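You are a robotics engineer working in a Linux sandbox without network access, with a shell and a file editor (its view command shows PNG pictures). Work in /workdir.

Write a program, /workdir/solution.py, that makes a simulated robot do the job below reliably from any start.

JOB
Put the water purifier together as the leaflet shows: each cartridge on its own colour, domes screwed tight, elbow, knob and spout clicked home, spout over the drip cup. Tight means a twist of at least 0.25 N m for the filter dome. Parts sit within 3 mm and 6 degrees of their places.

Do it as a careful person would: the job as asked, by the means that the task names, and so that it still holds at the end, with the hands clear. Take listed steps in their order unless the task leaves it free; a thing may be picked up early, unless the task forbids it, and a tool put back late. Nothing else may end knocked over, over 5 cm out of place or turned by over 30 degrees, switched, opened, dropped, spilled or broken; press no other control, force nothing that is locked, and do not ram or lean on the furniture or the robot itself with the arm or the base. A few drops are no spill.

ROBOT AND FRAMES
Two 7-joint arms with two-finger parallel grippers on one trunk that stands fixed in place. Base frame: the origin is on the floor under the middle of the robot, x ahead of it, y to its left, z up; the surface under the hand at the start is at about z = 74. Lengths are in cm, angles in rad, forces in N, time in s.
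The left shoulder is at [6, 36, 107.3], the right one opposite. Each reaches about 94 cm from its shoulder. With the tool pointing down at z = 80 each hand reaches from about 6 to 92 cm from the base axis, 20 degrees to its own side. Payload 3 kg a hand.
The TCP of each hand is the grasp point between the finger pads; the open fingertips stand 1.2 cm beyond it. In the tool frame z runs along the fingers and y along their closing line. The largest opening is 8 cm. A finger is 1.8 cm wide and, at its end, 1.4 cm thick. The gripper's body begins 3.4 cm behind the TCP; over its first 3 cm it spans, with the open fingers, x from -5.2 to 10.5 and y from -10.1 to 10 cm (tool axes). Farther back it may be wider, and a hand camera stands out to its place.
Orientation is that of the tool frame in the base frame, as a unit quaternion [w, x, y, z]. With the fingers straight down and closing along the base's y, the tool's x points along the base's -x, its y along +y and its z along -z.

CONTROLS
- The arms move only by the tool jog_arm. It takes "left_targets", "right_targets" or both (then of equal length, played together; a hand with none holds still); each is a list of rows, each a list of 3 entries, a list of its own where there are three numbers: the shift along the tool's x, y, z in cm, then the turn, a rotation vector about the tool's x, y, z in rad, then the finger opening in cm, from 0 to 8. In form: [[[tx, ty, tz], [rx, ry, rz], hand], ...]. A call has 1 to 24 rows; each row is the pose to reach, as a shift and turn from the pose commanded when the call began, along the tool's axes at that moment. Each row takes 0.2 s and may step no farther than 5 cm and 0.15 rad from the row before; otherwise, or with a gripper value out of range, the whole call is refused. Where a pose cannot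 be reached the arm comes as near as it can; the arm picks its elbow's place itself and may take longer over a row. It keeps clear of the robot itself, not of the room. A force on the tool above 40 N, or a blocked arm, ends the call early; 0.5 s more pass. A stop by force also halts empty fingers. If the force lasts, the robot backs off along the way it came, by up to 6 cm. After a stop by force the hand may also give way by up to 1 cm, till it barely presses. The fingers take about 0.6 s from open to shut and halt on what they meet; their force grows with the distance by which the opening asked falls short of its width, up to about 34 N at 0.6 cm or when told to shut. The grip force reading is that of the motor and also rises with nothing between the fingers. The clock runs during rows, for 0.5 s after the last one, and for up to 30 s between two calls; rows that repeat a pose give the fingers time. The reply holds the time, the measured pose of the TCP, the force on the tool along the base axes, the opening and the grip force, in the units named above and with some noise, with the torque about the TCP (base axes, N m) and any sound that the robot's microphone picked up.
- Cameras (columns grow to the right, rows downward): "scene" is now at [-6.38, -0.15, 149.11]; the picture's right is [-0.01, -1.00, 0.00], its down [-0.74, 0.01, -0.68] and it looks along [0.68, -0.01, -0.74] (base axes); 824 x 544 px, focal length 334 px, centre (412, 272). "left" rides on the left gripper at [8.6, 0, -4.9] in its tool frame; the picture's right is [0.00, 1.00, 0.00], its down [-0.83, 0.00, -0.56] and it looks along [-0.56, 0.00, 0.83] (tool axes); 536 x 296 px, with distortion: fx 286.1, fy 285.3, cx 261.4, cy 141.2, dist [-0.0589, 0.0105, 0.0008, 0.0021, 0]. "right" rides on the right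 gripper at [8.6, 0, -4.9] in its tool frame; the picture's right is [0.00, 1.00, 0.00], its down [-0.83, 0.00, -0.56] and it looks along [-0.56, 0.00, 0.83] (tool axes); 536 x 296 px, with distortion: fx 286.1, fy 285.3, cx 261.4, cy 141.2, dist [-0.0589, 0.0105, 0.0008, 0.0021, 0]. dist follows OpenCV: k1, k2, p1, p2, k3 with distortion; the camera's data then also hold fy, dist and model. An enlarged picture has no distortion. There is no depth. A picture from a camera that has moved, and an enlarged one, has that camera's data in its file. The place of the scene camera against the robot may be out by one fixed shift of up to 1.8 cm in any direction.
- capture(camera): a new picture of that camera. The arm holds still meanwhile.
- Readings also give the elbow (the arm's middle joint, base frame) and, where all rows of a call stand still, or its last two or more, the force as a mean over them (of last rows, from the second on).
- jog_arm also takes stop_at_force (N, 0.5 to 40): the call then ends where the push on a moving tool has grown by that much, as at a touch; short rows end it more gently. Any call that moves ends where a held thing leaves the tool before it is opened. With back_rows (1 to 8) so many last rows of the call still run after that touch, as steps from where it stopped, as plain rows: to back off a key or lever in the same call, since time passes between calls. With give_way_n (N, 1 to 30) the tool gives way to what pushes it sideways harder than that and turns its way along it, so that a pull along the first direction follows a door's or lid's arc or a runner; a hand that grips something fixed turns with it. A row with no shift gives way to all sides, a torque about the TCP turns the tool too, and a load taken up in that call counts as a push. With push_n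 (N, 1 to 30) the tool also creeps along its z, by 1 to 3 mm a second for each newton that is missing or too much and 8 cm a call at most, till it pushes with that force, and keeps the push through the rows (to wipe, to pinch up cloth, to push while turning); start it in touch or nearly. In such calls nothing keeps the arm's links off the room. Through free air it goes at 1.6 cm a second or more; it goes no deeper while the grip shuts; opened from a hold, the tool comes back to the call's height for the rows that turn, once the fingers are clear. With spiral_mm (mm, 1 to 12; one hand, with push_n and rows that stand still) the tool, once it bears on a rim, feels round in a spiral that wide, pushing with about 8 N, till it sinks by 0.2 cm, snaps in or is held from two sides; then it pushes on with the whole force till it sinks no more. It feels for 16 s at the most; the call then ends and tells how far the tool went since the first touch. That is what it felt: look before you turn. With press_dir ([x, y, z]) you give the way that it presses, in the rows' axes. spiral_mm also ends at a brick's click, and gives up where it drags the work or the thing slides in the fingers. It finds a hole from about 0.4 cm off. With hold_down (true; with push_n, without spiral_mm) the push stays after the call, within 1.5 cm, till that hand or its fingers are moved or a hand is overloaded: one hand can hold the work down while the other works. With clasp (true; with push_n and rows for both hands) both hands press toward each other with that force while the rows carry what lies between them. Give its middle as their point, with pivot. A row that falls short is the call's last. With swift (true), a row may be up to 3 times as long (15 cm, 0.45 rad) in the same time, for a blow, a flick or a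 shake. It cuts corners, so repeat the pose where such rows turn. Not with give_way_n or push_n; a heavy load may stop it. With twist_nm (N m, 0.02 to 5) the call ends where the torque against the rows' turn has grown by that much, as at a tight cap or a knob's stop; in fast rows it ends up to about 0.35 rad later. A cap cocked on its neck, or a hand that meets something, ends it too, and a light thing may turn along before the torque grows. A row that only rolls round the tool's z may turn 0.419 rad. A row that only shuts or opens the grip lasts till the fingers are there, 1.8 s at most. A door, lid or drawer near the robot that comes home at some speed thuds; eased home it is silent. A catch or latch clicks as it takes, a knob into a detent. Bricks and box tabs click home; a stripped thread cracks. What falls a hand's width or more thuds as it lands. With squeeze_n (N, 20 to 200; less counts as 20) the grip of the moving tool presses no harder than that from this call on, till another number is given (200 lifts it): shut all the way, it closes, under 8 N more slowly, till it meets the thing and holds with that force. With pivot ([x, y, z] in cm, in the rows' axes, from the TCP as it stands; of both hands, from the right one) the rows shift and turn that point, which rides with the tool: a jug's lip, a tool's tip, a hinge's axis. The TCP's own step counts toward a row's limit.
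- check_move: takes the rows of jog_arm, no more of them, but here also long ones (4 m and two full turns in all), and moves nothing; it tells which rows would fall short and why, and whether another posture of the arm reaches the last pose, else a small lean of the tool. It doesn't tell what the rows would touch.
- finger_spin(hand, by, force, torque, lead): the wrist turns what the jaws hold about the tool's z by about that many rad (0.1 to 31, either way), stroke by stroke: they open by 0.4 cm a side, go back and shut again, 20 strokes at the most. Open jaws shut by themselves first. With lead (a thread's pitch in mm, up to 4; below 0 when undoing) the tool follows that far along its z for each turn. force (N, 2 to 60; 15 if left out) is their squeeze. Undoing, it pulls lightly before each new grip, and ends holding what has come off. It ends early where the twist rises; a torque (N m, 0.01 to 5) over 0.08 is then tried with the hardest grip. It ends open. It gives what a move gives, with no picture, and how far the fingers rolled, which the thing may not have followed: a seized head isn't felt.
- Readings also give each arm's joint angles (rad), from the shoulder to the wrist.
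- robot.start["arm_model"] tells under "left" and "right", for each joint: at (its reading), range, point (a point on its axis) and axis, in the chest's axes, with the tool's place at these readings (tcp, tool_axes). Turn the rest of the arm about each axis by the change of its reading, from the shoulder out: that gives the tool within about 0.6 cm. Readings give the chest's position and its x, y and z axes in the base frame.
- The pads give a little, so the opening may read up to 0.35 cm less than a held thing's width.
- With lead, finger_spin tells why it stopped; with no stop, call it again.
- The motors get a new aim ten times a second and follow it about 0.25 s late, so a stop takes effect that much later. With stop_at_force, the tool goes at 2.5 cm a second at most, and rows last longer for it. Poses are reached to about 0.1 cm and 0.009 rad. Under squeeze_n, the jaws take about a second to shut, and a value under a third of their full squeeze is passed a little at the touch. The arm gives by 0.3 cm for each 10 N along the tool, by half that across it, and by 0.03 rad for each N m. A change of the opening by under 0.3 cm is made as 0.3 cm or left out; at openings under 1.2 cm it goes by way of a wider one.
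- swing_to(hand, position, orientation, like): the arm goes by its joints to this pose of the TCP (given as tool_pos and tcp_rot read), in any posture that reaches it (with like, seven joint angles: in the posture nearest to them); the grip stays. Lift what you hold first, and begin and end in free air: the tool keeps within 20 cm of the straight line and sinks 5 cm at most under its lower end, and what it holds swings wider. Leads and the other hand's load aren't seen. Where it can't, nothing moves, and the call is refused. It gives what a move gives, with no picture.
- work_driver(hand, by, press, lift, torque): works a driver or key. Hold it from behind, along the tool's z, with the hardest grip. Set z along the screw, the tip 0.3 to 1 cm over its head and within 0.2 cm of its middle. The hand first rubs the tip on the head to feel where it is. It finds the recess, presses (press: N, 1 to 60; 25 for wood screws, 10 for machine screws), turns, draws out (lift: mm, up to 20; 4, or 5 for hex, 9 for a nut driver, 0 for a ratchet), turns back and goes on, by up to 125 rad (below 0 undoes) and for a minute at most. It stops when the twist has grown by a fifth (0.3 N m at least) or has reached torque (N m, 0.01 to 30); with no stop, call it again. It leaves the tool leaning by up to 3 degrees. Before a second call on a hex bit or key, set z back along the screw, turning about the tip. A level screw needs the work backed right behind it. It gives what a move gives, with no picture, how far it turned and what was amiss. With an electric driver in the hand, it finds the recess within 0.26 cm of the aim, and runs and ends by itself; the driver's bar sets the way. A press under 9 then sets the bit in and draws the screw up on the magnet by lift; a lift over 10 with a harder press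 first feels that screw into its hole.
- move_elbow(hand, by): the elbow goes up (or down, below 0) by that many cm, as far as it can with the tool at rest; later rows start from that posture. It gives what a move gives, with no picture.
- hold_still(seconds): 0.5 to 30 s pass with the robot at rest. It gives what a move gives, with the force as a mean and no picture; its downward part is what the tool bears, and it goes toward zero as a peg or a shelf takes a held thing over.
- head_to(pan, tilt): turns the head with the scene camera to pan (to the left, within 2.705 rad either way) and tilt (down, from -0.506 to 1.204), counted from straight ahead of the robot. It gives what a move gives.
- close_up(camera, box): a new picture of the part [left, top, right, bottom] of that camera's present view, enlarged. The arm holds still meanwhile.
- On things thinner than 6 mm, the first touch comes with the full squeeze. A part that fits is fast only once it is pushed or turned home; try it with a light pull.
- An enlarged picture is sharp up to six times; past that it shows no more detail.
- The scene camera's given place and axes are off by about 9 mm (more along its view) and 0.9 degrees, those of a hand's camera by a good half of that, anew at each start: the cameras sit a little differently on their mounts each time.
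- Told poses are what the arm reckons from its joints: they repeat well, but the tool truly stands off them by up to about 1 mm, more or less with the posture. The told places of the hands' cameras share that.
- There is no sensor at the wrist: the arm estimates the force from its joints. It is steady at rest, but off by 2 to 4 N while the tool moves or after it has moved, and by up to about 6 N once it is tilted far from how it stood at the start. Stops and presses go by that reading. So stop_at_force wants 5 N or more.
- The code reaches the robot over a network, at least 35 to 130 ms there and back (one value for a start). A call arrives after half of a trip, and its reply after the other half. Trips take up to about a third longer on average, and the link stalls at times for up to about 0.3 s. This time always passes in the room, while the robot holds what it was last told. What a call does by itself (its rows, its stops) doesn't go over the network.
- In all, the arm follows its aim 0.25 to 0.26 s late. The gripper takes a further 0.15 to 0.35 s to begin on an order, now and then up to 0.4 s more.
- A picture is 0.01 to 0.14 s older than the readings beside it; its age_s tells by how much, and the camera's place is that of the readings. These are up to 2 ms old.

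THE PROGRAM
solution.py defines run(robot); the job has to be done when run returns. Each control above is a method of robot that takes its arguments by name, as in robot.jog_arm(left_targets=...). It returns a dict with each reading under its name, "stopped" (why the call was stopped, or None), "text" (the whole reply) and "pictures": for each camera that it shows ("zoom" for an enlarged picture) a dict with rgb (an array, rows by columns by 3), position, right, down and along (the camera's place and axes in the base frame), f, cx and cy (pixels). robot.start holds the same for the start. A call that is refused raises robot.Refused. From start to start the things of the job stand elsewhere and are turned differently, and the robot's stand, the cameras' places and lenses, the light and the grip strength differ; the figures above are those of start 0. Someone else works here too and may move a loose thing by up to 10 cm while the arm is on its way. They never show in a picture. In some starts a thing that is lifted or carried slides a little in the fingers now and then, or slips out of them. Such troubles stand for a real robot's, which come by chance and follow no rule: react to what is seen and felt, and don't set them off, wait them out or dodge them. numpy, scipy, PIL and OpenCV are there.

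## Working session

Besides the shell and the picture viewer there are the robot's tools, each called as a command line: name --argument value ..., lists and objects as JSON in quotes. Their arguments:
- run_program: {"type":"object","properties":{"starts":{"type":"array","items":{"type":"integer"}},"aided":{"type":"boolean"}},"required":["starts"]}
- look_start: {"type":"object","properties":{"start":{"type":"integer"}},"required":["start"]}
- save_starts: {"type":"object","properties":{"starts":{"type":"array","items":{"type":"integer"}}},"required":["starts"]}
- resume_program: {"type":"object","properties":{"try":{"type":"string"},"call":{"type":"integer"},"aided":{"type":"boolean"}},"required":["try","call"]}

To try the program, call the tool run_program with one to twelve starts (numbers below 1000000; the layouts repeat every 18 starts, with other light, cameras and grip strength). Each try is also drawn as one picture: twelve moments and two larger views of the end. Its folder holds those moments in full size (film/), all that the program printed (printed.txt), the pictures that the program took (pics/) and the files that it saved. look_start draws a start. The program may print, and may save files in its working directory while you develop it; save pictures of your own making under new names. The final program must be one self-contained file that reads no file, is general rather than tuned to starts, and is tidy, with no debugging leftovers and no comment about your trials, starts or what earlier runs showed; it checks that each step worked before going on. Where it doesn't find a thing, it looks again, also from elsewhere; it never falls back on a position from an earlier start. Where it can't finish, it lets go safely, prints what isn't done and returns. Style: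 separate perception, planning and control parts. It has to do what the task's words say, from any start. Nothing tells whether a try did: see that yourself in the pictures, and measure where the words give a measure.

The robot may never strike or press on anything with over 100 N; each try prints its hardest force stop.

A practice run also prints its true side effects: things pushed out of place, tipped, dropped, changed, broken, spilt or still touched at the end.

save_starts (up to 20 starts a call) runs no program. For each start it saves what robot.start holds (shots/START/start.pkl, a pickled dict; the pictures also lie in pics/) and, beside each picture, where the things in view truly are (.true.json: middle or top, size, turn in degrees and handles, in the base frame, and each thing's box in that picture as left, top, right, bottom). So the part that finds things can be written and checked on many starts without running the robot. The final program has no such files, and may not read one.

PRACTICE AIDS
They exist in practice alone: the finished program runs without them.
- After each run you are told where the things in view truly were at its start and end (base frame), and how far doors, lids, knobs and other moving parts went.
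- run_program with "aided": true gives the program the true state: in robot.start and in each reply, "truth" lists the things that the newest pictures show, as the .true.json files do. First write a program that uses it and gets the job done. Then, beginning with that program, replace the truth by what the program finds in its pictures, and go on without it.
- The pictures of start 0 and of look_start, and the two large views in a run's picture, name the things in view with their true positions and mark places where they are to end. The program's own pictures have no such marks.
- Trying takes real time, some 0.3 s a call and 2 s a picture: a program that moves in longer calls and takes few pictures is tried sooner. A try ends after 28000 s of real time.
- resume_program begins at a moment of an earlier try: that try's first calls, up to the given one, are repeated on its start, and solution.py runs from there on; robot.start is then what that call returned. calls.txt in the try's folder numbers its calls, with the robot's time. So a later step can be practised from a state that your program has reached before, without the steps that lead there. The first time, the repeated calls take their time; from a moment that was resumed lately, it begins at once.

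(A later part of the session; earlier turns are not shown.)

```bash
cd /workdir && cat src/l_job.py && cat exp/land.py exp/land.sh
```

```text
# ======================================================================================
# The job: the leaflet's steps, one after the other
# ======================================================================================

PATIENCE = 7               # setbacks that one step may suffer
MOST_MOVES = 24            # moves that one step may take


class Job:
    def __init__(self, robot):
        self.rig, self.world = Rig(robot), World()
        DEVLOG['world'], DEVLOG['job'] = self.world, self  # DEV
        self.planner = Planner(self.world, self.rig)
        self.sight = Sight(self.rig, self.world, self.planner)
        self.skills = Skills(self.rig, self.world, self.planner, self.sight)
        self.tactics = None

    def measured_move(self, step, goal):
        """The next move, planned after a close look at the part that it concerns."""
        measured = [self.world.the(BASE)]
        while True:
            move = self.tactics.next_move(step, goal)
            things = [move.thing] if move else self.tactics.loose(step.kind)
            thing = next((thing for thing in things if thing not in measured), None)
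            if thing is None and move is None:
                raise Setback(f"no {step.kind.name} can be " + ("taken to its place" if things else "seen"))
            if thing is None:
                return move
            self.sight.refresh(thing, move and move.visit)
            measured.append(thing)

    def advance(self, step):
        """Makes one move toward the step's end."""
        goal = self.tactics.goal_of(step)
        for part in self.tactics.loose(step.kind):
            if step.fasten == "settle" and self.tactics.lodged(part, goal.rest):
                part.pose = goal.rest
                if self.sits(part, step):
                    return
        move = self.measured_move(step, goal)
        log_plan(step, *move[:4], goal, move.skill)  # DEV
        if move.berth is goal:
            self.fit(step, move.thing, move.visit, goal)
        else:
            getattr(self.skills, move.skill)(move.visit, move.thing, move.berth)

    def sits(self, part, step):
        """Counts the step as done by the part if a close look bears that out."""
        part.home, part.score = step, 0.0
        self.sight.check_seat(part)
        return part.home is step

    def fit(self, step, part, visit, goal):
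        """Brings the part to its seat unless it is in it already, takes it home, and checks that it sits there."""
        skills, hand = self.skills, visit.hand
        lodged = step.fasten != "settle" and self.tactics.lodged(part, goal.release)
        if lodged:
            skills.grasp(visit, part)
            tool = raised(visit.tool, goal.release[2, 3] - visit.part[2, 3])
        else:
            skills.pick(visit, part)
            tool, _ = skills.deliver(hand, [goal])
            if step.seat:
                tool = skills.centre(hand, tool, goal)
        try:
            home = getattr(skills, step.fasten)(hand, tool) or (lodged and skills.settle(hand, raised(tool, -step.sink)))
        except Setback:
            home = lodged = False
        say('home', home, 'left %.2f' % self.rig.height_over(hand, tool))  # DEV
        if lodged and not home and skills.unseat(hand):
            self.world.doubt_all_under(part)
            raise Setback(f"the {part.kind.name} does not go home, and is taken out again")
        skills.let_go(hand, tool, goal)
        if not (home and self.sits(part, step)):
            raise Setback(f"the {part.kind.name} is not home")

    def look_round(self):
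        """Surveys the table; if that fails, again with the head turned aside."""
        pan, tilt = self.rig.readings["head pan, tilt"]
        for aside in (0.0, -0.25, 0.25):
            try:
                if aside:
                    self.rig.call("head_to", pan=pan + aside, tilt=tilt)
                self.sight.survey()
                self.tactics = Tactics(self.world, self.planner)
                snapshot(self, 'world.pkl')  # DEV
                return
            except Setback as setback:
                print(f"Setback: {setback}.")

    def assemble(self):
        """Works through the steps, and ends with a look at the whole. After a setback it takes stock first."""
        moves, setbacks, reviewed, shaken = Counter(), Counter(), False, False
        while self.tactics.open_steps() or not reviewed:
            step = next(iter(self.tactics.open_steps()), None)
            if setbacks[id(step)] > PATIENCE or moves[id(step)] > MOST_MOVES:
                return
            try:
                if shaken or step is None:
                    self.skills.recover()
                    self.sight.review()
                    reviewed, shaken = True, False
                else:
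                    reviewed = False
                    moves[id(step)] += 1
                    self.advance(step)
            except Exception as setback:
                print(f"Setback: {setback}.")
                log_setback(setback)  # DEV
                setbacks[id(step)] += 1
                shaken = True

    def leave(self):
        """Lets go of everything, takes the hands clear, and tells what is not done."""
        for action in (self.skills.recover, lambda: self.rig.park(self.planner)):
            try:
                action()
            except Setback as setback:
                print(f"Setback: {setback}.")
        if self.tactics is None:
            print("Nothing is done: the purifier's base could not be measured.")
        elif self.tactics.open_steps():
            print("Not fitted:", ", ".join(step.kind.name for step in self.tactics.open_steps()) + ".")
        else:
            print("The purifier is put together.")


def run(robot):
    job = Job(robot)
    try:
        job.look_round()
        if job.tactics:
            job.assemble()
    finally:
        job.leave()
        log_end(job)  # DEV
"awkward landings: land.py make | test part [kind regex]"
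from p1 import *
import re
def stage(n,si):
    W=world_of(n); W.paint={0:'white',1:'black',2:'orange'}; S=State(); P=Planner(W,S); TT=Tactics(W,P)
    for i,k in enumerate(W.missing()): W.things.append(Thing(k,W.the(BASE).pose@pose((-12-8*i,-25.5,0))@k.rests[0]))
    W.clutter=[b for b in W.clutter if min(distances(b,t.centre) for t in W.parts)>1]
    for step in TT.steps[:si]:
        t=TT.loose(step.kind)[0]; t.pose=TT.goal_of(step).rest; t.home=step
    return W,P,TT,TT.loose(TT.steps[si].kind)[0]
def settle(W,t,T,rng):
    sh=t.kind.shape; hull=np.vstack([hull_points(s,.8) for s in sh.solids]); hull=hull[spread_over(150,len(hull))]; c=apply(T,sh.balance)
    ob=[s for s in W.obstacles(t) if distances(s,np.array([*c[:2],77]))<sh.size+6]
    def gap(F): h=apply(F,hull); return np.minimum(h[...,2].min(-1)-74,np.min([distances(s,h).min(-1) for s in ob],0) if ob else 9)
    F=raised(T,np.arange(22,-1,-.1)); g=gap(F); T=F[np.argmax(g<0)-1]
    for s in np.geomspace(.5,.04,110):
        F=nudged(T,rng.normal(size=(40,6))*s*np.r_[.6,.6,.7,[1/sh.size]*2,.3/sh.size]*rng.random((40,1)),apply(T,sh.balance)); z=np.where(gap(F)>-.02,apply(F,sh.balance)[:,2],1e9)
        if z.min()<apply(T,sh.balance)[2]: T=F[z.argmin()]
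    return T
if __name__=='__main__':
  part=int(sys.argv[2])
  if sys.argv[1]=='make':
    out=[]
    for n in range(part,18,2):
        rng=np.random.default_rng(n)
        for si in (1,2,4,5,5,6,8,9,10,11,11,12,13,14,15,16):
            W,P,TT,t=stage(n,si); g=TT.goal_of(TT.steps[si]).rest[:3,3]
            for _ in range(9):
                c=g+rng.random()**2*(t.centre-g)+rng.normal(size=3)*5
                T=settle(W,t,pose((*c[:2],74))@spin(rng.random()*6.3)@t.kind.rests[1 if t.kind.shape.size>4 else rng.integers(len(t.kind.rests))],rng)
                if apply(T,t.kind.shape.hull)[:,2].min()<77.5 and W.inset(apply(T,t.kind.shape.centre))>1: out.append((n,si,T)); break
    pickle.dump(out,open(f'land{part}.pkl','wb'))
  else:
    for i,(n,si,T) in enumerate(pickle.load(open(f'land{part}.pkl','rb'))):
        W,P,TT,t=stage(n,si); t.pose=T; s=''; t0=time.time()
        if not re.search(sys.argv[3] if len(sys.argv)>3 else '',f'{part}:{i} '+t.kind.name): continue
        for k in range(8):
            if P.picks(t): m=P.transfer(t,TT.goal_of(TT.steps[si])); s+='ok' if m else 'NOWAY'; break
            m=TT.room_for(t)
            if not m: s+='FAIL'; break
            s+=m.skill[0]+('' if m.thing is t else '*')+' '
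            m.thing.pose=blend(t.pose,m.berth.rest,[.55])[0] if m.skill=='roll_out' and m.thing is t else m.berth.rest
        print(f'{part}:{i}',n,si,t.kind.name.split()[-1],apply(inverse(W.the(BASE).pose),apply(T,t.kind.shape.centre)).round(1).tolist(),180-lean(T),s,'%.0fs'%(time.time()-t0),flush=True)
export OMP_NUM_THREADS=1 OPENBLAS_NUM_THREADS=1; cd /workdir/exp
python3 land.py $1 0 "$2" > /tmp/la.txt 2>&1 &
python3 land.py $1 1 "$2" > /tmp/lb.txt 2>&1; wait; cat /tmp/la.txt /tmp/lb.txt > /tmp/land.txt
```

```bash
cd /workdir && cat src/c_parts.py
```

```text
# ======================================================================================
# The kit: what its parts look like, how they come to rest and how they can be gripped
# ======================================================================================

# Places on the purifier's base, from the middle of its footprint: x to the right, y to the back.
DECK = 2.8
NECKS = [pose((x, 4.5, 4.6)) for x in (-10, 0, 10)]
ELBOW_SOCKET, SPOUT_SOCKET = pose((-11.5, -5.3, 4.2)), pose((11.5, -5.3, 4.2))
KNOB_STEM, CUP_RIM = pose((-4.5, -5.3, 3.2)), pose((4.0, -5.3, DECK))
PAINT_RADII = (3.1, 3.7)
BOARD_HOLES = [pose((x, 0, 1.75)) for x in (14.8, 20.0, 25.2)]
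BLOCK_HOLES = [pose((0, y, 2.17)) for y in (-3.35, 3.35)]
RING_RADIUS, RING_WALL = 2.55, 0.52
CARTRIDGE_HEIGHT, DOME_HEIGHT, CUP_HEIGHT, GRID_STEP = 8.5, 12.4, 1.8, 0.6
DOME_SINK = 1.3                           # how far a dome goes down its neck
THREAD, LEAD = 0.92, 0.3 / (2 * np.pi)    # how much of that it is screwed, and how much for each radian


def base_shape():
    shape = Shape(blur=0.15).box((-14.85, -9.35, 0), (14.85, 9.35, DECK), "deck", sharp=False)
    solids = [cuboid((-15, -9.5, 0), (15, 9.5, DECK - 0.2))]
    for neck in NECKS:
        for radius in PAINT_RADII:
            shape.circle(radius, -1.78, neck)
        shape.lathe([(2.27, -1.8), (2.27, -0.2), (2.1, 0), (0, 0)], None, neck, soft=(0, 1))
        shape.lathe([(0.55, 0), (0.55, 1.2), (0.3, 1.6), (0, 1.6)], None, neck, soft=(0, 1))
        solids += [cylinder(2.27, -1.8, 0, neck), cylinder(0.55, 0, 1.6, neck)]
    for socket in (ELBOW_SOCKET, SPOUT_SOCKET):
        shape.lathe([(1.2, -1.4), (1.2, 0), (0.85, 0), (0.62, -0.3), (0.62, -1.4)], None, socket, soft=(3, 4))
        solids.append(cylinder(1.2, -1.4, 0, socket))
    shape.lathe([(1.3, -0.4), (1.3, 0), (0.4, 0), (0.4, 0.9), (0.25, 1.1), (0, 1.1)], None, KNOB_STEM, soft=(2, 3))
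    shape.lathe([(3.2, 0), (3.2, 0.5), (3.0, 0.5), (2.8, 0)], None, CUP_RIM, soft=(0, 3))
    return shape.finish(*solids, cylinder(1.3, -0.4, 0, KNOB_STEM), cylinder(0.4, 0, 1.1, KNOB_STEM),
                        cylinder(3.2, 0, 0.5, CUP_RIM))


def holed(shape, holes):
    for hole in holes:
        shape.circle(0.65, 0, hole)
    return shape.finish()


def board_shape():
    shape = Shape().box((-11.2, -4, 0), (33.8, 4, 0.6), "wood").box((12.3, -2.5, 0), (27.6, 2.5, 1.75), "wood")
    for y in (-1.1, 1.1):
        shape.box((-10.7, y - 0.35, 0), (10.7, y + 0.35, 1.5))
    return holed(shape, BOARD_HOLES)


def ring_shape():
    angles = np.linspace(0, 2 * np.pi, 9)
    profile = [(RING_RADIUS + RING_WALL / 2 * np.cos(a), RING_WALL / 2 * (1 + np.sin(a))) for a in angles]
    shape = Shape(ROUND).lathe(profile, soft=(1, 2, 3, 5, 6, 7, 8))
    around = np.linspace(0, 2 * np.pi, SKIN_COUNT, endpoint=False)
    shape.add_skin(RING_RADIUS * np.column_stack([np.cos(around), np.sin(around), 0 * around]) + 0.5 * EZ, "black")
    return shape.finish(cylinder(RING_RADIUS + RING_WALL / 2, 0, RING_WALL))


def cartridge_shape(end_colour, side_colour):
    top = CARTRIDGE_HEIGHT
    shape = Shape(ROUND).lathe([(1.85, 0), (1.85, top - 0.1)], side_colour, soft=(1,))
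    shape.lathe([(1.85, top - 0.1), (1.77, top), (0.78, top)], end_colour, soft=(0,))
    shape.lathe([(1.85, 0), (0.78, 0)], end_colour, soft=(0,))
    shape.lathe([(0.78, top), (0.62, top - 0.25), (0.62, 0.25), (0.78, 0)], soft=(0, 1, 2, 3))
    return shape.finish(cylinder(1.85, 0, top))


def stopper_shape():
    profile = [(0, -1), (0.4, -1), (0.56, -0.8), (0.56, 0), (1.5, 0), (1.5, 0.4), (0.65, 0.4), (0.65, 1.5),
               (0.52, 1.65), (0, 1.65)]
    return Shape(ROUND).lathe(profile, "blue", soft=(2,)).finish(
        cylinder(0.45, -1, 0), cylinder(1.5, 0, 0.4), cylinder(0.62, 0.4, 1.62))


def dome_shape():
    shape = Shape(ROUND).lathe([(2.3, 1.8), (2.3, 0), (2.79, 0), (2.79, 1.8), (2.3, 1.8)], "white", soft=(4,))
    shape.lathe([(2.5, 1.8), (2.5, 9.86)], "glass", soft=(0, 1), opaque=False)
    shape.lathe([(0, 9.86), (2.71, 9.86), (2.71, 12.0), (2.41, DOME_HEIGHT), (0, DOME_HEIGHT)], "white", soft=(2,))
    return shape.finish(cylinder(2.77, 0, DOME_HEIGHT))


def knob_shape():
    shape = Shape(ROUND).lathe([(0.42, 1.2), (0.42, 0), (1.46, 0), (1.46, 1.75), (1.17, 1.95), (0, 1.95)], "red",
                              soft=(0, 3))
    return shape.finish(cylinder(1.46, 0, 1.95))


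def elbow_shape():
    outlet = frame_along(EX, (0, 0, 2.2))
    shape = Shape().lathe([(0, -1.2), (0.45, -1.2), (0.59, -0.9), (0.59, 0), (1.05, 0), (1.05, 3.03), (0.8, 3.3),
                           (0, 3.3)], "blue", soft=(2,))
    shape.lathe([(0.8, 0.7), (0.8, 2.4), (0.67, 2.4)], "blue", outlet, soft=(0, 2))
    shape.lathe([(0.67, 2.4), (0.67, 2.8), (0, 2.8)], "white", outlet, soft=(0,))
    return shape.finish(cylinder(0.55, -1.2, 0), cylinder(1.05, 0, 3.3), cylinder(0.78, 0, 2.8, outlet))


def cup_shape():
    profile = [(0, 0), (2.7, 0), (2.7, CUP_HEIGHT), (2.4, CUP_HEIGHT), (2.4, 0.4), (0, 0.4)]
    return Shape(ROUND).lathe(profile, "slate").finish(cylinder(2.7, 0, CUP_HEIGHT))


def grid_shape():
    profile = [(0, 0), (2.3, 0), (2.3, GRID_STEP), (2.7, GRID_STEP), (2.7, 0.9), (0.6, 0.9), (0.6, 2.0), (0.48, 2.15),
               (0, 2.15)]
    shape = Shape(12).lathe(profile, "metal", soft=(1, 2, 5, 6))
    for frame, z in itertools.product(spin(np.arange(12) * np.pi / 6), (0, 0.9)):
        shape.circle(0.22, z, frame @ pose((1.47, 0, 0)))
    return shape.finish(cylinder(2.3, 0, GRID_STEP), cylinder(2.7, GRID_STEP, 0.9), cylinder(0.6, 0.9, 2.15))


def spout_shape():
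    shape = Shape(blur=0.3).lathe([(0, -1.2), (0.4, -1.2), (0.55, -0.9), (0.55, 0), (2.1, 0), (2.1, 0.32), (1.15, 0.32),
                           (1.15, 2.23), (0.9, 2.43), (0, 2.43)], "metal", soft=(2, 3, 6, 7))
    rise = [(1.95 * (1 - np.cos(a)), 0, 8.55 + 1.95 * np.sin(a)) for a in np.radians([0, 30, 60, 90])]
    fall = [(6.26 + 1.24 * np.sin(a), 0, 9.26 + 1.24 * np.cos(a)) for a in np.radians([0, 45, 90])]
    line = np.array([(0, 0, 2.43), *rise, *fall, (7.5, 0, 8.15)])
    solids = [cylinder(0.5, -1.2, 0), cylinder(2.1, 0, 0.32), cylinder(1.15, 0.32, 2.43)]
    for index, (start, end) in enumerate(zip(line, line[1:])):
        frame, length = frame_along(end - start, start), norm(end - start)
        shape.lathe([(0.45, 0), (0.45, length)], "metal", frame, soft=(0,) if index == len(line) - 2 else (0, 1))
        solids.append(cylinder(0.45, 0, length, frame))
    return shape.finish(*solids)


# A grip: the tool's pose on the part, the width held, the opening to come and go with, how far the hand
# backs off along its fingers before it rises, how much it is disliked, and whether it may put the part home.
Grip = namedtuple("Grip", "frame width opening back cost final")
SHUT = Grip(np.eye(4), 0.0, 0.0, 0.0, 0.0, False)
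DOWN = pose(axes=np.diag([-1.0, 1.0, -1.0]))


def grip(height, lean, width, room, final=False, cost=0.0, out=0.0, side=0.0, bearing=0, back=0.0):
    """A grip across the part's axis. The hand leans from that axis by so many degrees, below 0 with its camera under."""
    frame = spin(np.radians(bearing)) @ pose((out * np.sign(lean), side, height)) @ spin(np.radians(lean), EY) @ DOWN
    return Grip(frame, width, min(width + room, 8.0), back, cost, final)


def top_grips(heights, width, room, most=25):
    """Grips from above; heights gives the TCP's height for each lean."""
    return [grip(height, sign * lean, width, room, lean <= most, back=1.5 * (lean > 15))
            for lean, height in heights.items() for sign in ((1, -1) if lean else (1,))]


def side_grips(height, leans, width, room, **rest):
    return [grip(height, sign * lean, width, room, **rest) for lean in leans for sign in (1, -1)]


def shallow_grips(widths):
    """Grips with the very fingertips on a lying cylinder, for a hand that has to tip away from a wall."""
    return [each for height, width in widths.items()
            for each in side_grips(height, (70, 90, 110), width, 1.1, out=0.75, back=3.0, cost=2.5)]


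def lying_grips(rest, point, across, width, height):
    """Grips from above, only for moving a part that lies so: across a point of it, with the TCP that high over it."""
    side = unit((rest[:3, :3] @ across) * (1, 1, 0))
    place = inverse(rest) @ pose(apply(rest, np.array(point, float)), np.column_stack([np.cross(side, EZ), side, EZ]))
    grips = [grip(height + 0.008 * abs(lean), lean, width, 1.3, cost=1.5, bearing=bearing)
             for bearing in (0, 180) for lean in (0, -22, 25, 45)]
    return [each._replace(frame=place @ each.frame) for each in grips]


def rim_grips(tilts, height, width):
    """Grips for turning a low round part that lies so tilted: with the pads' lowest corners, across it at that height."""
    grips = []
    for tilt, bearing, lean in itertools.product(tilts, (0, 180), (-26, 0, 30, 55)):
        frame = pose(height * EZ) @ tilted(-tilt) @ tilted(bearing, EZ) @ tilted(lean) @ DOWN @ pose((0.45 * np.sign(lean), 0, -0.7))
        grips += [Grip(frame, width, width + 1.4, 0.0, 1.5, False)] * (tilt < 180 or not bearing)
    return grips


def tilted(degrees, axis=EY):
    return spin(np.radians(degrees), axis)


class Kind:
    """A kind of part: its shape, the ways it lies on a flat top, and its grips."""

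    def __init__(self, name, shape, rests=(np.eye(4),), grips=(), squeeze=20, usual=1, flops=(), plug=False,
                 reversible=False, slack=0.0):
        self.name, self.shape, self.grips, self.squeeze = name, shape, list(grips), squeeze
        self.slack = slack                                                # how far the fingers may graze its support
        self.plug = plug                                                  # it can stand in a hole
        self.rests = [self.grounded(rest) for rest in rests]
        self.usual_rests = self.rests[:usual]                             # the others come about only by a fall
        self.flops = [(self.grounded(tilted(tilt)), self.rests[index])    # let go so tilted, it tips into that rest
                      for tilt, index in dict(flops).items()]
        self.symmetries = spin(np.arange(24 if shape.fold > 1 else 1) * np.pi / 12)
        if reversible:
            self.symmetries = np.vstack([self.symmetries, pose(2 * shape.centre) @ tilted(180) @ self.symmetries])

    def grounded(self, rest):
        """The pose moved so that the part's middle is over the origin and its lowest point at height 0."""
        return pose((*-apply(rest, self.shape.centre)[:2], -apply(rest, self.shape.hull)[:, 2].min())) @ rest

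    def headings(self, rest, step):
        """The turns about the vertical that make a rest pose look different."""
        fold = self.shape.fold if abs(rest[2, 2]) > 0.999 else 1
        return spin(np.arange(0, 2 * np.pi / fold - 1e-6, step))


def cartridge_kind(colour, side_colour):
    grips = top_grips({0: 7.3, 20: 7.3}, 3.7, 2.0) + side_grips(6.6, (45, 60, 90), 3.7, 2.0, cost=0.3)
    grips += shallow_grips({7.4: 3.7})
    return Kind(f"{colour} cartridge", cartridge_shape(colour, side_colour), [tilted(0), tilted(90)], grips,
                reversible=True)


def elbow_grips():
    grips = []
    for (bearing, side), shy in itertools.product(((90, -0.875), (-90, 0.875)), (0, 0.3)):
        place = dict(width=3.85, room=1.4, bearing=bearing, side=side)
        grips += [grip(2.6, 0, final=True, **place)] * (not shy)
        grips += [grip(2.3, lean, out=0.7 + shy, final=lean in (-38, -45), cost=0.5 + 3 * shy, **place)
                  for lean in (65, 45, -38, -45, -55)]
        grips += [grip(2.2, lean, out=0.6 + shy, cost=3 * shy, **place) for lean in (90, -90, 115, -70)]
    for lying in ELBOW_RESTS:
        grips += lying_grips(lying, (2.15, 0, 2.2), EZ, 1.6, 0.35) + lying_grips(lying, (0, 0, 0.35), EX, 2.1, 0.35)
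        grips += lying_grips(lying, (0, 0, 1.05), EZ, 4.5, 0.35)
    return grips


def spout_grips():
    grips = []
    for bearing in (0, 180):
        grips.append(Grip(pose((0.3, 0, 9.3)) @ tilted(bearing, EZ) @ DOWN, 0.9, 3.0, 0.0, 0.0, True))
        grips += [grip(4.6, lean, 0.9, 2.2, out=0.3, bearing=bearing + 90, back=4.0)
                  for lean in (-45, -55, -65, 70, 100, -100, 125)]
    for lying in SPOUT_RESTS:
        grips += lying_grips(lying, (3.4, 0, 10.5), EZ, 0.9, 0.9) + lying_grips(lying, (0, 0, 7.2), EX, 0.9, 0.5)
        grips += lying_grips(lying, (0, 0, 1.45), EX, 2.3, 0.1)
    return grips


def neck_grips():
    grips = [grip(0.1, lean, 4.5, 2.0, bearing=bearing) for bearing in range(0, 360, 30) for lean in (0, -20, 20)]
    return [each._replace(frame=neck @ each.frame) for neck in NECKS for each in grips]


ELBOW_RESTS = [tilted(90 * side, EX) @ tilted(-5 * side, EZ) for side in (1, -1)]
SPOUT_RESTS = [tilted(99, EX), tilted(-99, EX)]
BASE = Kind("purifier base", base_shape(), squeeze=200, grips=neck_grips())
BOARD = Kind("board", board_shape())
BLOCK = Kind("block", holed(Shape().box((-4, -5.5, 0), (4, 5.5, 2.17), "wood"), BLOCK_HOLES))
LEAFLET = Kind("leaflet", Shape().box((-21, 0, -0.3), (21, 30, 0), "white").finish(), [tilted(60, EX)])
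RING = Kind("sealing ring", ring_shape(), squeeze=200, slack=0.6,
            grips=[grip(1.5 if lean else 1.27, lean, 0.45, 0.85, not lean, 3.0 * bool(lean), -0.2, side)
                   for side in (RING_RADIUS, -RING_RADIUS) for lean in (0, -22, 22)])
CARTRIDGES = {colour: cartridge_kind(colour, side)
              for colour, side in (("white", "felt"), ("black", "black"), ("orange", "orange"))}
STOPPER = Kind("stopper", stopper_shape(), [tilted(0), tilted(43), tilted(127), tilted(180)],
               top_grips({0: 1.75, 20: 1.98, 40: 2.0}, 1.3, 1.5, most=40)
               + side_grips(0.2, (82, 97, 112, 135), 3.0, 1.6, out=0.35, cost=0.5) + rim_grips((127, 180), 0.2, 3.0),
               squeeze=200, usual=3, flops={62: 1, 72: 1, 140: 2})
DOME = Kind("filter dome", dome_shape(), [tilted(0), tilted(90.3), tilted(180)],
            top_grips({0: 11.1, 20: 11.1}, 5.4, 2.0, most=0) + side_grips(10.9, (35, 45, 60), 5.4, 2.0)
            + side_grips(6.0, (65, 90, 115, 130), 5.0, 2.2, cost=0.5) + side_grips(1.2, (135,), 5.6, 2.0, cost=0.5)
            + side_grips(10.9, (75, 90, 115), 5.4, 1.6, cost=1.5) + side_grips(1.0, (65, 90, 115), 5.6, 1.6, cost=1.5)
            + side_grips(3.5, (90,), 5.0, 1.6, cost=1.0) + side_grips(8.3, (90,), 5.0, 1.6, cost=1.0)
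            + shallow_grips({0.9: 5.6, 3.0: 5.0, 8.7: 5.0, 11.2: 5.4}),
            squeeze=200, usual=2)
KNOB = Kind("knob", knob_shape(), [tilted(0), tilted(90), tilted(180)],
            top_grips({0: 1.45, 12: 1.6, 25: 1.7, 45: 1.7}, 2.9, 1.6) + rim_grips((90, 180), 0.75, 2.9)
            + lying_grips(tilted(90), (0, 0, 0.98), EZ, 1.95, 0.5), squeeze=200, flops={20: 0, 35: 0, 110: 1})
ELBOW = Kind("hose elbow", elbow_shape(), ELBOW_RESTS, elbow_grips(), squeeze=200, usual=2, plug=True)
CUP = Kind("drip cup", cup_shape(), [tilted(0), tilted(90), tilted(180)],
           top_grips({0: 1.95, 12: 2.1, 25: 2.2, 45: 1.7}, 5.4, 1.6) + rim_grips((90, 180), 0.65, 5.4),
           flops={25: 0, 45: 0, 95: 1})
GRID = Kind("drip grid", grid_shape(), [tilted(0), tilted(151)],
            top_grips({0: 2.45, 12: 2.62, 25: 2.7, 45: 2.55}, 1.2, 1.8) + rim_grips((151,), 0.75, 5.4),
            squeeze=200, flops={62: 0, 74: 0})
SPOUT = Kind("spout", spout_shape(), SPOUT_RESTS, spout_grips(), squeeze=200, usual=2, plug=True)
BARE_METAL = (GRID, SPOUT)                # they have no colour of their own to be told by
KIT = [*CARTRIDGES.values(), *[DOME] * 3, *[RING] * 3, ELBOW, *[STOPPER] * 3, KNOB, CUP, GRID, SPOUT]
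```

```bash
cd /workdir && grep -E "FAIL|NOWAY" /tmp/land.txt | cut -c1-110; cp /tmp/land.txt exp/land_base.txt; sed -n 60,218p src/i_rig.py
```

```text
0:1 0 2 ring [7.2, 12.6, 1.1] 18 FAIL 2s
0:5 0 6 stopper [-5.0, 4.9, 4.0] 125 FAIL 3s
0:8 0 10 dome [3.9, -1.2, 5.5] 91 FAIL 1s
0:20 2 5 cartridge [-5.2, 6.1, 4.6] 91 FAIL 0s
0:27 2 12 knob [4.4, 2.3, 4.2] 90 FAIL 7s
0:31 2 16 spout [-10.0, 4.1, 4.1] 100 FAIL 4s
0:32 4 1 ring [-20.1, -17.1, 1.0] 165 FAIL 0s
0:37 4 6 stopper [-5.7, 4.1, 4.0] 45 FAIL 4s
0:43 4 12 knob [7.8, 0.1, 3.8] 1 FAIL 9s
0:67 8 5 cartridge [4.1, 4.9, 4.6] 91 FAIL 0s
0:68 8 5 cartridge [5.3, 11.3, 3.5] 117 FAIL 0s
0:69 8 6 stopper [5.0, -11.9, 1.2] 125 FAIL 0s
0:70 8 8 stopper [6.2, 4.3, 4.0] 125 FAIL 2s
0:73 8 11 dome [17.3, -1.9, 4.4] 110 NOWAY 0s
0:74 8 11 dome [26.7, 3.2, 2.8] 90 NOWAY 0s
0:77 8 14 cup [14.0, 9.5, 2.3] 38 FAIL 2s
0:84 10 5 cartridge [-10.5, 0.1, 4.6] 91 FAIL 0s
0:85 10 6 stopper [-11.2, 8.5, 4.1] 1 FAIL 6s
0:86 10 8 stopper [0.4, 8.2, 4.0] 126 FAIL 4s
0:92 10 13 elbow [-6.2, -2.4, 4.4] 90 FAIL 0s
0:108 12 13 elbow [-4.5, -2.8, 3.7] 90 FAIL 1s
0:110 12 15 grid [6.8, 0.5, 4.4] 138 FAIL 4s
0:121 14 11 dome [12.1, 12.5, 2.7] 91 FAIL 0s
0:134 16 8 stopper [5.6, 6.4, 4.0] 126 FAIL 4s
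0:135 16 9 dome [1.6, -0.1, 5.5] 91 FAIL 1s
0:136 16 10 dome [4.4, 12.9, 2.7] 90 FAIL 0s
1:31 3 16 spout [10.9, 2.3, 4.1] 100 FAIL 0s
1:34 5 4 cartridge [-9.3, 10.8, 3.8] 58 FAIL 0s
1:37 5 6 stopper [-6.2, 2.1, 4.0] 129 FAIL 8s
1:39 5 9 dome [-2.0, 10.3, 4.7] 91 FAIL 1s
1:47 5 16 spout [-9.4, -3.9, 4.1] 100 FAIL 2s
1:63 7 16 spout [0.5, 3.0, 4.1] 100 FAIL 0s
1:65 9 2 ring [-0.5, 4.4, 3.4] 8 FAIL 0s
1:79 9 16 spout [-6.9, 6.9, 9.4] 59 FAIL 0s
1:80 11 1 ring [-6.6, 9.9, 2.0] 42 FAIL 1s
1:100 13 5 cartridge [10.8, 12.7, 1.8] 91 FAIL 0s
1:104 13 10 dome [0.6, 13.9, 2.7] 90 FAIL 1s
1:114 15 4 cartridge [-8.6, 12.8, 1.8] 90 FAIL 0s
1:117 15 6 stopper [-5.0, 5.8, 4.0] 126 FAIL 4s
1:124 15 13 elbow [-6.5, 0.1, 3.7] 90 FAIL 1s
1:127 15 16 spout [-2.9, -3.6, 4.1] 100 FAIL 4s
1:129 17 2 ring [-0.8, 5.1, 4.0] 21 FAIL 0s
1:130 17 4 cartridge [-12.6, 16.6, 1.8] 91 FAIL 0s
    def jog(self, hand, tools, **options):
        """Leads the tool through the poses, a row each; tells whether it got to the last."""
        for start in range(0, len(tools), 22):
            some = tools[start:start + 22]
            rows = [[step[:3, 3].round(5).tolist(), turn_vector(step[:3, :3]).round(5).tolist(), float(self.openings[hand])]
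                    for step in inverse(self.aims[hand]) @ some]
            arrived = self.call("jog_arm", **{f"{hand}_targets": rows}, **options)
            near, pressing = self.miss(hand, some[-1]) < 0.2, "stop_at_force" in options
            self.aims[hand] = blend(some[-1], self.tool(hand), [0.4 * near if arrived and (near or pressing) else 1])[0]
            if not arrived:
                return False
        return True

    def lead(self, hand, way, stride, **options):
        """Leads the tool on straight lines through the poses of a way; tells whether nothing stopped it."""
        return self.jog(hand, paced(np.array([self.aims[hand], *way]), stride, min(0.125, 0.04 + stride / 25)), **options)

    def miss(self, hand, tool):
        errors = pose_errors(tool, self.tool(hand))
        return max(100 * norm(errors[:3]), 10 * norm(errors[3:]))

    def move(self, hand, way, stride):
        """Leads the tool along a way on which it should meet nothing."""
        if not self.lead(hand, way, stride) or self.miss(hand, way[-1]) > 0.8:
            raise Setback(f"the {hand} hand did not get where it should ({self.readings['stopped']})")
        self.check_load(hand)

    def trim(self, hand, tool):
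        """Brings the tool exactly to a pose nearby."""
        for near in (0.06, 0.1):
            if self.miss(hand, tool) > near:
                self.move(hand, [tool], 0.6)

    def height_over(self, hand, tool):
        return self.tool(hand)[2, 3] - tool[2, 3]

    def feel(self, hand, tool, force=TOUCH, stride=0.2):
        """Lowers the tool to a pose unless it meets so much force; returns how high above that pose it ends."""
        self.lead(hand, [tool], stride, stop_at_force=force)
        return self.height_over(hand, tool)

    def press(self, hand, tool, force):
        """Pushes down toward a pose with that force, and eases off again."""
        self.feel(hand, raised(tool, -force * GIVE), force, CREEPING)
        slack = self.height_over(hand, self.aims[hand])
        if slack > 0.1:
            self.lead(hand, [raised(self.aims[hand], slack)], 0.4)

    def rub(self, hand, tool, force, **options):
        """Leads the tool to a pose while it bears down with that force."""
        self.lead(hand, [tool], 0.4, push_n=force, press_dir=(-self.aims[hand][2, :3]).tolist(), **options)

    def roll(self, hand, angle, lead=0.0, **options):
        """Rolls the tool about its z, going along it by the lead for each radian; tells whether nothing stopped it."""
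        angles = np.linspace(0, angle, int(abs(angle) / (0.2 if lead else 0.38)) + 2)[1:]
        return self.jog(hand, self.aims[hand] @ pose(np.outer(lead * angles, EZ)) @ spin(angles), **options)

    def swing(self, hand, route):
        """Goes along the postures by the joints, in legs short enough to keep to them."""
        longest, last = 4 if self.loads[hand] else 9, 0
        leg = longest
        while last < len(route) - 1:
            ahead = min(last + leg, len(route) - 1)
            tool = self.arms[hand].tool(route[ahead])
            try:
                arrived = self.call("swing_to", hand=hand, position=tool[:3, 3].tolist(), like=route[ahead].tolist(),
                                    orientation=np.roll(Rotation.from_matrix(tool[:3, :3]).as_quat(), 1).tolist())
            except Setback:
                if leg == 1:
                    raise
                leg //= 2
                continue
            if not arrived:
                raise Setback(f"a swing was stopped: {self.readings['stopped']}")
            self.check_load(hand)
            last, leg = ahead, longest

    def travel(self, planner, hand, goal, will_do=None):
        """Takes the hand through the air to a posture, or to another with the same pose of the tool that will do."""
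        if hand != self.busy_hand:
            resting, self.busy_hand = self.busy_hand, hand
            if resting:
                self.fly(planner, resting, PARKED)
        self.fly(planner, hand, goal, will_do)

    def fly(self, planner, hand, goal, will_do=None):
        if np.abs(self.posture(hand) - goal).max() < 0.02:
            return
        tools = planner.glide(hand, planner.route(hand, goal))
        if tools is not None:
            if not self.jog(hand, tools):
                raise Setback(f"the {hand} hand was stopped on its way: {self.readings['stopped']}")
            self.check_load(hand)
            there = self.miss(hand, tools[-1]) < 1.0
            if there and (will_do(self.posture(hand)) if will_do else np.abs(self.posture(hand) - goal).max() < 0.45):
                return
        self.swing(hand, planner.route(hand, goal))

    def park(self, planner):
        for hand in HANDS:
            self.fly(planner, hand, PARKED)
        self.busy_hand = None

    # ---- Fingers ----

    def set_fingers(self, hand, opening, **options):
        self.openings[hand] = opening
        self.jog(hand, np.array([self.aims[hand]] * 2), **options)

    def loosen_grip(self, hand):
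        self.set_fingers(hand, self.loads[hand].grip.width + 1.3)

    def check_load(self, hand):
        load = self.loads[hand]
        if load and not self.openings[hand] and not self.holds(hand, load.grip):
            raise Setback(f"the {load.thing.kind.name} slipped out of the fingers")

    # ---- Pictures ----

    def body_in_view_of(self, camera):
        return [solid for hand in HANDS for solid in (finger_solids(self.tool(hand), self.width(hand)) if hand == camera
                                                      else self.arms[hand].body(self.posture(hand), self.width(hand)))]

    def enlarged(self, camera, middle, size):
        """A picture of a part of the camera's view, kept inside its frame."""
        whole = PICTURE_SIZES[camera]
        size = whole * np.clip(np.max(size / whole), 1 / 6, 1)
        corner = np.clip(middle - size / 2, 0, whole - size)
        return self.robot.close_up(camera=camera, box=[int(edge) for edge in (*corner, *(corner + size))])["pictures"]["zoom"]

    def hand_view(self, hand, points=None, border=1.5):
        """What the hand's camera shows of the points and a border round them, or of everything."""
        middle, size = PICTURE_SIZES[hand] / 2, PICTURE_SIZES[hand]
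        if points is not None:
            lens = self.robot.start["pictures"][hand]
            local = apply(inverse(self.tool(hand) @ CAMERA_MOUNT), points)
            scales = lens["f"] / np.maximum(local[:, 2:], 3.0)
            pixels = np.clip(local[:, :2] * scales + (lens["cx"], lens["cy"]), 0, size)
            low, high = (pixels - border * scales).min(0), (pixels + border * scales).max(0)
            middle, size = (low + high) / 2, high - low
        picture = self.enlarged(hand, middle, size)
        log_picture(picture, hand, self)  # DEV
        return View(picture, self.cameras[hand], self.body_in_view_of(hand))

    def scene_view(self):
        return View(self.robot.capture(camera="scene")["pictures"]["scene"], self.cameras["scene"],
                    self.body_in_view_of("scene"))

    def mosaic(self, points):
        """The scene camera's view of the points, joined from enlarged pictures."""
        whole = self.robot.capture(camera="scene")["pictures"]["scene"]
        pixels = np.clip(View(whole, self.cameras["scene"]).project(points)[0], 0, PICTURE_SIZES["scene"])
        low, high, size = pixels.min(0), pixels.max(0), PICTURE_SIZES["scene"] / 4
        columns, rows = (np.linspace(low[i] + size[i] / 2, high[i] - size[i] / 2,
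                                     max(int(np.ceil((high[i] - low[i] - 10) / (size[i] - 10))), 1)) for i in (0, 1))
        tiles = [self.enlarged("scene", np.array([column, row]), size) for row in rows for column in columns]
        picture = stitched(whole, tiles)
        log_picture(picture, "scene", self)  # DEV
        return View(picture, self.cameras["scene"], self.body_in_view_of("scene"))
```

```bash
cd /workdir && cp -r src exp/old/src_ctx13 && cat exp/p1.py exp/ed.py exp/main_tw.py && sed -n 1,72p src/z_dev.py | cut -c1-200
```

```text
"offline planner test on the surveyed worlds"
from data import *
KINDS={k.name:k for k in KIT+[BASE,BOARD,BLOCK,LEAFLET]}
class State:
    def __init__(s): s.arms=ARMS; s.loads={h:None for h in HANDS}; s.busy_hand='right'; s.q={h:PARKED.copy() for h in HANDS}
    def posture(s,h): return s.q[h]
def world_of(n):
    d=pickle.load(open(f'/workdir/exp/world{n}.pkl','rb')); W=World(); W.doubt=0
    W.things=[Thing(KINDS[k],T) for k,T in d['things']]; W.table=d['table']; W.table_bounds=d['bounds']; W.walls=[Solid(*s) for s in d['walls']]; W.clutter=[Solid(*s) for s in d['clutter']]
    return W
def lean(T): return int(np.degrees(np.arccos(np.clip(-T[2,2],-1,1))))
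def test(n,stop=None,noise=0):
    W=world_of(n); W.paint={0:'white',1:'black',2:'orange'}; S=State(); P=Planner(W,S); TT=Tactics(W,P); out=[]; t0=time.time(); N=0
    rng=np.random.default_rng(noise)
    for t in W.parts:
        if noise: t.pose=nudged(t.pose,np.r_[rng.normal(size=2)*.08,0,0,0,rng.normal()*.01],t.centre)
    for i,k in enumerate(W.missing()): W.things.append(Thing(k,W.the(BASE).pose@pose((-12-8*i,-25.5,0))@k.rests[0]))
    for si,step in enumerate(TT.steps):
        s=step.kind.name[-5:]+':'; plain=True
        for k in range(16):
            goal=TT.goal_of(step); m=TT.next_move(step,goal)
            if m is None:
                t=[t for t in TT.loose() if t.kind is step.kind][0]; plain=False
                if stop and stop in t.kind.name: return W,P,TT,t,goal
                s+='FAIL(picks %d ends %d at %s tilt %d)'%(len(P.picks(t)),len(P.visits(t,goal.release[None],[g for g in t.kind.grips if g.final])[0]),t.centre.round(),180-lean(t.pose)); break
            if os.environ.get('V'): print('%.0f'%(time.time()-t0),step.kind.name,'|',m.thing.kind.name,m.thing.centre.round(),m.berth.rest[:3,3].round(),'%.0f'%m.cost,m.visit.grip is TIPS,flush=True)
            t,pick,b=m.thing,m.visit,m.berth; N+=1; S.q[pick.hand]=pick.posture; S.busy_hand=pick.hand
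            if t.kind is not step.kind: s+='[%s]'%t.kind.name[-5:]; plain=False
            if k==0: s+='%.0f'%m.cost
            if pick.grip is TIPS:
                s+='~%d'%lean(pick.tool); t.pose=blend(t.pose,b.rest,[.5 if t.kind is DOME else .9])[0]; plain=False; continue
            if t.kind is BASE: s+='HAUL%.1f'%norm(b.rest[:3,3]-t.pose[:3,3]); W.move(t,b.rest); continue
            s+='%s%d%s'%(pick.hand[0],lean(pick.tool),'' if b is goal else 'H' if b.seat else 'T')
            if pick.cost>6: s+='!%.0f'%pick.cost; plain=False
            if b is goal: break
            t.pose=b.rest
        else: s+='LOOP'; plain=False; t=[t for t in TT.loose() if t.kind is step.kind][0]
        t.pose=goal.rest; t.home=step
        if not plain or k>2: out.append(s)
    print(n,'%.0fs %d moves'%(time.time()-t0,N),' '.join(out),flush=True)
def load_world(d):
    W=World(); W.doubt=0
    W.things=[Thing(KINDS[k],T) for k,T in d['things']]; W.table=d['table']; W.table_bounds=d['bounds']; W.walls=[Solid(*s) for s in d['walls']]; W.clutter=[Solid(*s) for s in d['clutter']]
    for t,h in zip(W.things,d.get('homes',[])): t.home=h
    return W
def load_view(run,n):
    d=pickle.load(open(glob.glob(f'/workdir/runs/{run}*/v/{n:03d}.pkl')[0],'rb')); d['rgb']=cv2.imdecode(d['jpg'],1); cam=Camera(); cam.mount_error=d['mount']; cam.table_tone=d['tone']
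    S=State(); S.q=d['q']; W=load_world(d['world']); return View(d,cam,body_of(d,d['cam'])),W,S,d
def end(run,name='end.pkl'):
    W=load_world(pickle.load(open(glob.glob(f'/workdir/runs/{run}*/{name}')[0],'rb'))); W.paint={0:'white',1:'black',2:'orange'}; S=State(); P=Planner(W,S); TT=Tactics(W,P)
    for t in W.things: t.home=None if t.home is None else TT.steps[t.home]
    return W,P,TT
def nm(t): return '%s%s'%(t.kind.name[-5:],t.centre[:2].round().astype(int).tolist())
def trace():
    depth=[0]
    for cls,name in ((Tactics,'clearing'),(Tactics,'aside'),(Planner,'transfer'),(Planner,'strokes')):
        def wrap(f,name=name):
            def g(self,part,*a,**k):
                t0=time.time(); print('  '*depth[0]+name,nm(part),getattr(a[0],'__name__','') if a else ''); depth[0]+=1; r=f(self,part,*a,**k); depth[0]-=1
                print('  '*depth[0]+'->',(len(r) if isinstance(r,list) else r and (nm(r.thing),round(r.cost,1))),'%.0fs'%(time.time()-t0)); return r
            g.__name__=name; return g
        setattr(cls,name,wrap(getattr(cls,name)))
if __name__=='__main__':
    for n in eval(sys.argv[1]): test(n,noise=int(sys.argv[2]) if len(sys.argv)>2 else 0)
def sub(f,a,b,n=1):
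    f='/workdir/src/'+f if '/' not in f else f
    s=open(f).read(); assert s.count(a)>=1,(f,a); open(f,'w').write(s.replace(a,b) if n==0 else s.replace(a,b,n))
def between(f,a,b,new):
    f='/workdir/src/'+f if '/' not in f else f
    s=open(f).read(); i=s.index(a); j=s.index(b,i) if b else len(s); open(f,'w').write(s[:i]+new+s[j:])
def run(robot):
    job = revive(robot, '037_start89', 202); rig, W, hand = job.rig, job.world, 'right'; sk = job.skills
    step = job.tactics.open_steps()[0]; goal = job.tactics.goal_of(step); print(step.kind.name, goal.release[:3, 3])
    part = min(job.tactics.loose(DOME), key=lambda t: abs(t.pose[2, 2] - 1)); g = DOME.grips[0]
    rig.loads[hand] = Load(part, g, inverse(g.frame)); rig.busy_hand = hand; rig.openings[hand] = 0.0
    tool = unspun(goal.release, rig.tool(hand) @ inverse(g.frame)) @ g.frame
    print(sk.screw(hand, tool), rig.readings['clock'])
    sk.let_go(hand, tool, goal)
# development logging (not part of the final program)
import pickle, time, os, json
DEVLOG = dict(t0=time.time(), pics=[], matches=[], truth=[], calls=0, quiet=False, file=None, n=0)
def say(*a):
    if DEVLOG['file'] is None: DEVLOG['file'] = open('log.txt' if os.path.basename(os.path.dirname(os.getcwd())) == 'runs' else '/tmp/devlog.txt', 'w')
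    print('%4.0f' % (time.time() - DEVLOG['t0']), *a, file=DEVLOG['file'], flush=True)
def in_run(): return os.path.basename(os.path.dirname(os.getcwd())) == 'runs'
def log_call(name, a, r):
    h = a.get('hand') or ('left' if 'left_targets' in a else 'right')
    extra = ' '.join(l for l in r['text'].split('head pan, tilt')[-1].split('\n')[1:] if 'picture' not in l)[:260]
    opts = {k: v for k, v in a.items() if 'targets' not in k and k not in ('hand', 'position', 'orientation', 'like')}
    say('   ', name[:5], h[0], len(a.get(h + '_targets', [])) or '', opts or '', r[h + '_tool_pos'], 'F', r[h + '_ft_force'], 'w', r[h + '_width'], 'M', r[h + '_moment'][2], extra)
    if r.get('truth'): DEVLOG['truth'] = r['truth']
def log_picture(p, cam, rig):
    if not in_run(): return
    DEVLOG['n'] += 1; os.makedirs('v', exist_ok=True)
    d = {k: v for k, v in p.items() if k != 'rgb'}
    d.update(jpg=cv2.imencode('.jpg', np.asarray(p['rgb']), [cv2.IMWRITE_JPEG_QUALITY, 96])[1], cam=cam, tool={h: rig.tool(h) for h in HANDS}, q={h: rig.posture(h) for h in HANDS}, width={h: rig.width
             mount=rig.cameras[cam].mount_error, tone=rig.cameras[cam].table_tone, world=dump_world(DEVLOG['world']) if 'world' in DEVLOG else None)
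    pickle.dump(d, open('v/%03d.pkl' % DEVLOG['n'], 'wb'))
def dump_world(W):
    return dict(things=[(t.kind.name, t.pose) for t in W.things], homes=[t.home and [s is t.home for s in DEVLOG['job'].tactics.steps].index(True) for t in W.things], table=W.table, bounds=W.table_bou
def log_match(tag, kind, m, views, ref=None):
    c = apply(m.pose, kind.shape.centre); tilt = np.degrees(np.arccos(np.clip(m.pose[2, 2], -1, 1)))
    e = sum(evidence(kind.shape, m.pose[None], v, .1) for v in views); e = ''.join(str(min(9, int(10 * x))) for x in e[0, 0] / (e[1, 0] + 1e-9))
    s = '' if ref is None else 'moved %s' % np.round(offset_of(m.pose, ref, kind.shape.centre) * [1, 1, 1, 57, 57, 57], 2).tolist()
    say('%s #%d %s %.2f sh%.2f sn%.2f e%s %s tilt %.0f' % (tag, DEVLOG['n'], kind.name, m.score, m.share, snugness(kind.shape, m.pose, views), e, np.round(c, 2).tolist(), tilt), s)
    if not in_run() or (tag == 'find' and m.score < .28): return
    for i, v in enumerate(views[-2:]):
        uv = v.project(apply(m.pose, kind.shape.hull))[0]; c = (np.clip(uv.min(0), 0, [v.width, v.height]) + np.clip(uv.max(0), 0, [v.width, v.height])) / 2
        r = max(20, .65 * np.max(np.clip(uv.max(0), 0, [v.width, v.height]) - np.clip(uv.min(0), 0, [v.width, v.height]))); k = 150 / r
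        im = cv2.warpAffine(v.rgb, np.array([[k, 0, 150 - k * c[0]], [0, k, 150 - k * c[1]]]), (300, 300))
        ed = kind.shape.outline(apply(inverse(m.pose), v.eye)); P = apply(m.pose, ed[:, :3]); uv, d = v.project(P)
        for u, ok in zip(uv, v.shows(P)):
            if np.abs(u).max() < 9000: cv2.circle(im, tuple(np.round(((u - c) * k + 150) * 4).astype(int)), 3, (0, 255, 0) if ok else (255, 0, 255), -1, cv2.LINE_AA, 2)
        cv2.putText(im, '%s %d %.2f' % (tag, DEVLOG['n'] - len(views[-2:]) + 1 + i, m.score), (3, 292), 0, .55, (255, 255, 0), 1)
        DEVLOG['calls'] += 1; os.makedirs('m', exist_ok=True); cv2.imwrite('m/%04d_%s_%03d_%s.jpg' % (DEVLOG['calls'], tag.replace(' ', ''), DEVLOG['n'], kind.name.split()[-1]), im[..., ::-1])
def restore(rig, world, run):
    "skips the survey: world and camera calibration from an earlier run of the same start"
    import glob
    kinds = {k.name: k for k in KIT + [BASE, BOARD, BLOCK, LEAFLET]}; folder = glob.glob('/workdir/runs/%s*' % run)[0]
    d = pickle.load(open(folder + '/world.pkl', 'rb')); world.doubt = 0
    world.things = [Thing(kinds[k], T) for k, T in d['things']]; world.table = d['table']; world.table_bounds = d['bounds']
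    world.walls = [Solid(*s) for s in d['walls']]; world.clutter = [Solid(*s) for s in d['clutter']]; world.paint = {0: 'white', 1: 'black', 2: 'orange'}
    for t, h in zip(world.things, d['homes']): t.home = h
    if 'cams' in d:
        for c, (m, t) in d['cams'].items(): rig.cameras[c].mount_error, rig.cameras[c].table_tone = m, t
        return
    for f in sorted(glob.glob(folder + '/v/*.pkl')):
        p = pickle.load(open(f, 'rb')); rig.cameras[p['cam']].mount_error, rig.cameras[p['cam']].table_tone = p['mount'], p['tone']
def snapshot(job, name):
    d = dump_world(job.world); d['cams'] = {c: (k.mount_error, k.table_tone) for c, k in job.rig.cameras.items()}
    pickle.dump(d, open(name, 'wb'))
def log_plan(step, cost, thing, visit, berth, goal, skill):
    say('PLAN', step.kind.name, '|', thing.kind.name, '%.1f' % cost, visit.hand, 'grip', ([g is visit.grip for g in thing.kind.grips] + [True]).index(True), 'lean %.0f' % np.degrees(np.arccos(np.clip(
        skill, 'goal' if berth is goal else (berth.rest[:3, 3].round(1).tolist(), berth.seat and berth.seat.kind.name), 'clock', DEVLOG['job'].rig.readings['clock'])
def log_setback(e):
    import traceback; say('SETBACK', e if isinstance(e, Setback) else traceback.format_exc())
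def log_end(job):
    snapshot(job, 'end.pkl')
    import resource; r = resource.getrusage(resource.RUSAGE_SELF); print('%.0f s, cpu %.0f, %d MB' % (time.time() - DEVLOG['t0'], r.ru_utime, r.ru_maxrss / 1024), 'pics', DEVLOG['n'])
def revive(robot, run, n):
    "a Job with the world as it was at picture n of a run (for resume_program)"
    import glob
    folder = glob.glob('/workdir/runs/%s*' % run)[0]; S = pickle.load(open('/workdir/shots/0/start.pkl', 'rb'))
    for k in ('arm_model', 'pictures'):
        if not robot.start.get(k) or k == 'pictures': robot.start[k] = S[k]
    job = Job(robot); restore(job.rig, job.world, run); job.tactics = Tactics(job.world, job.planner)
    d = pickle.load(open(folder + '/v/%03d.pkl' % n, 'rb'))['world']; kinds = {k.name: k for k in KIT + [BASE, BOARD, BLOCK, LEAFLET]}
    job.world.things = [Thing(kinds[k], T) for k, T in d['things']]
    for t, h in zip(job.world.things, d['homes']): t.home = None if h is None else job.tactics.steps[h]
    return job
```

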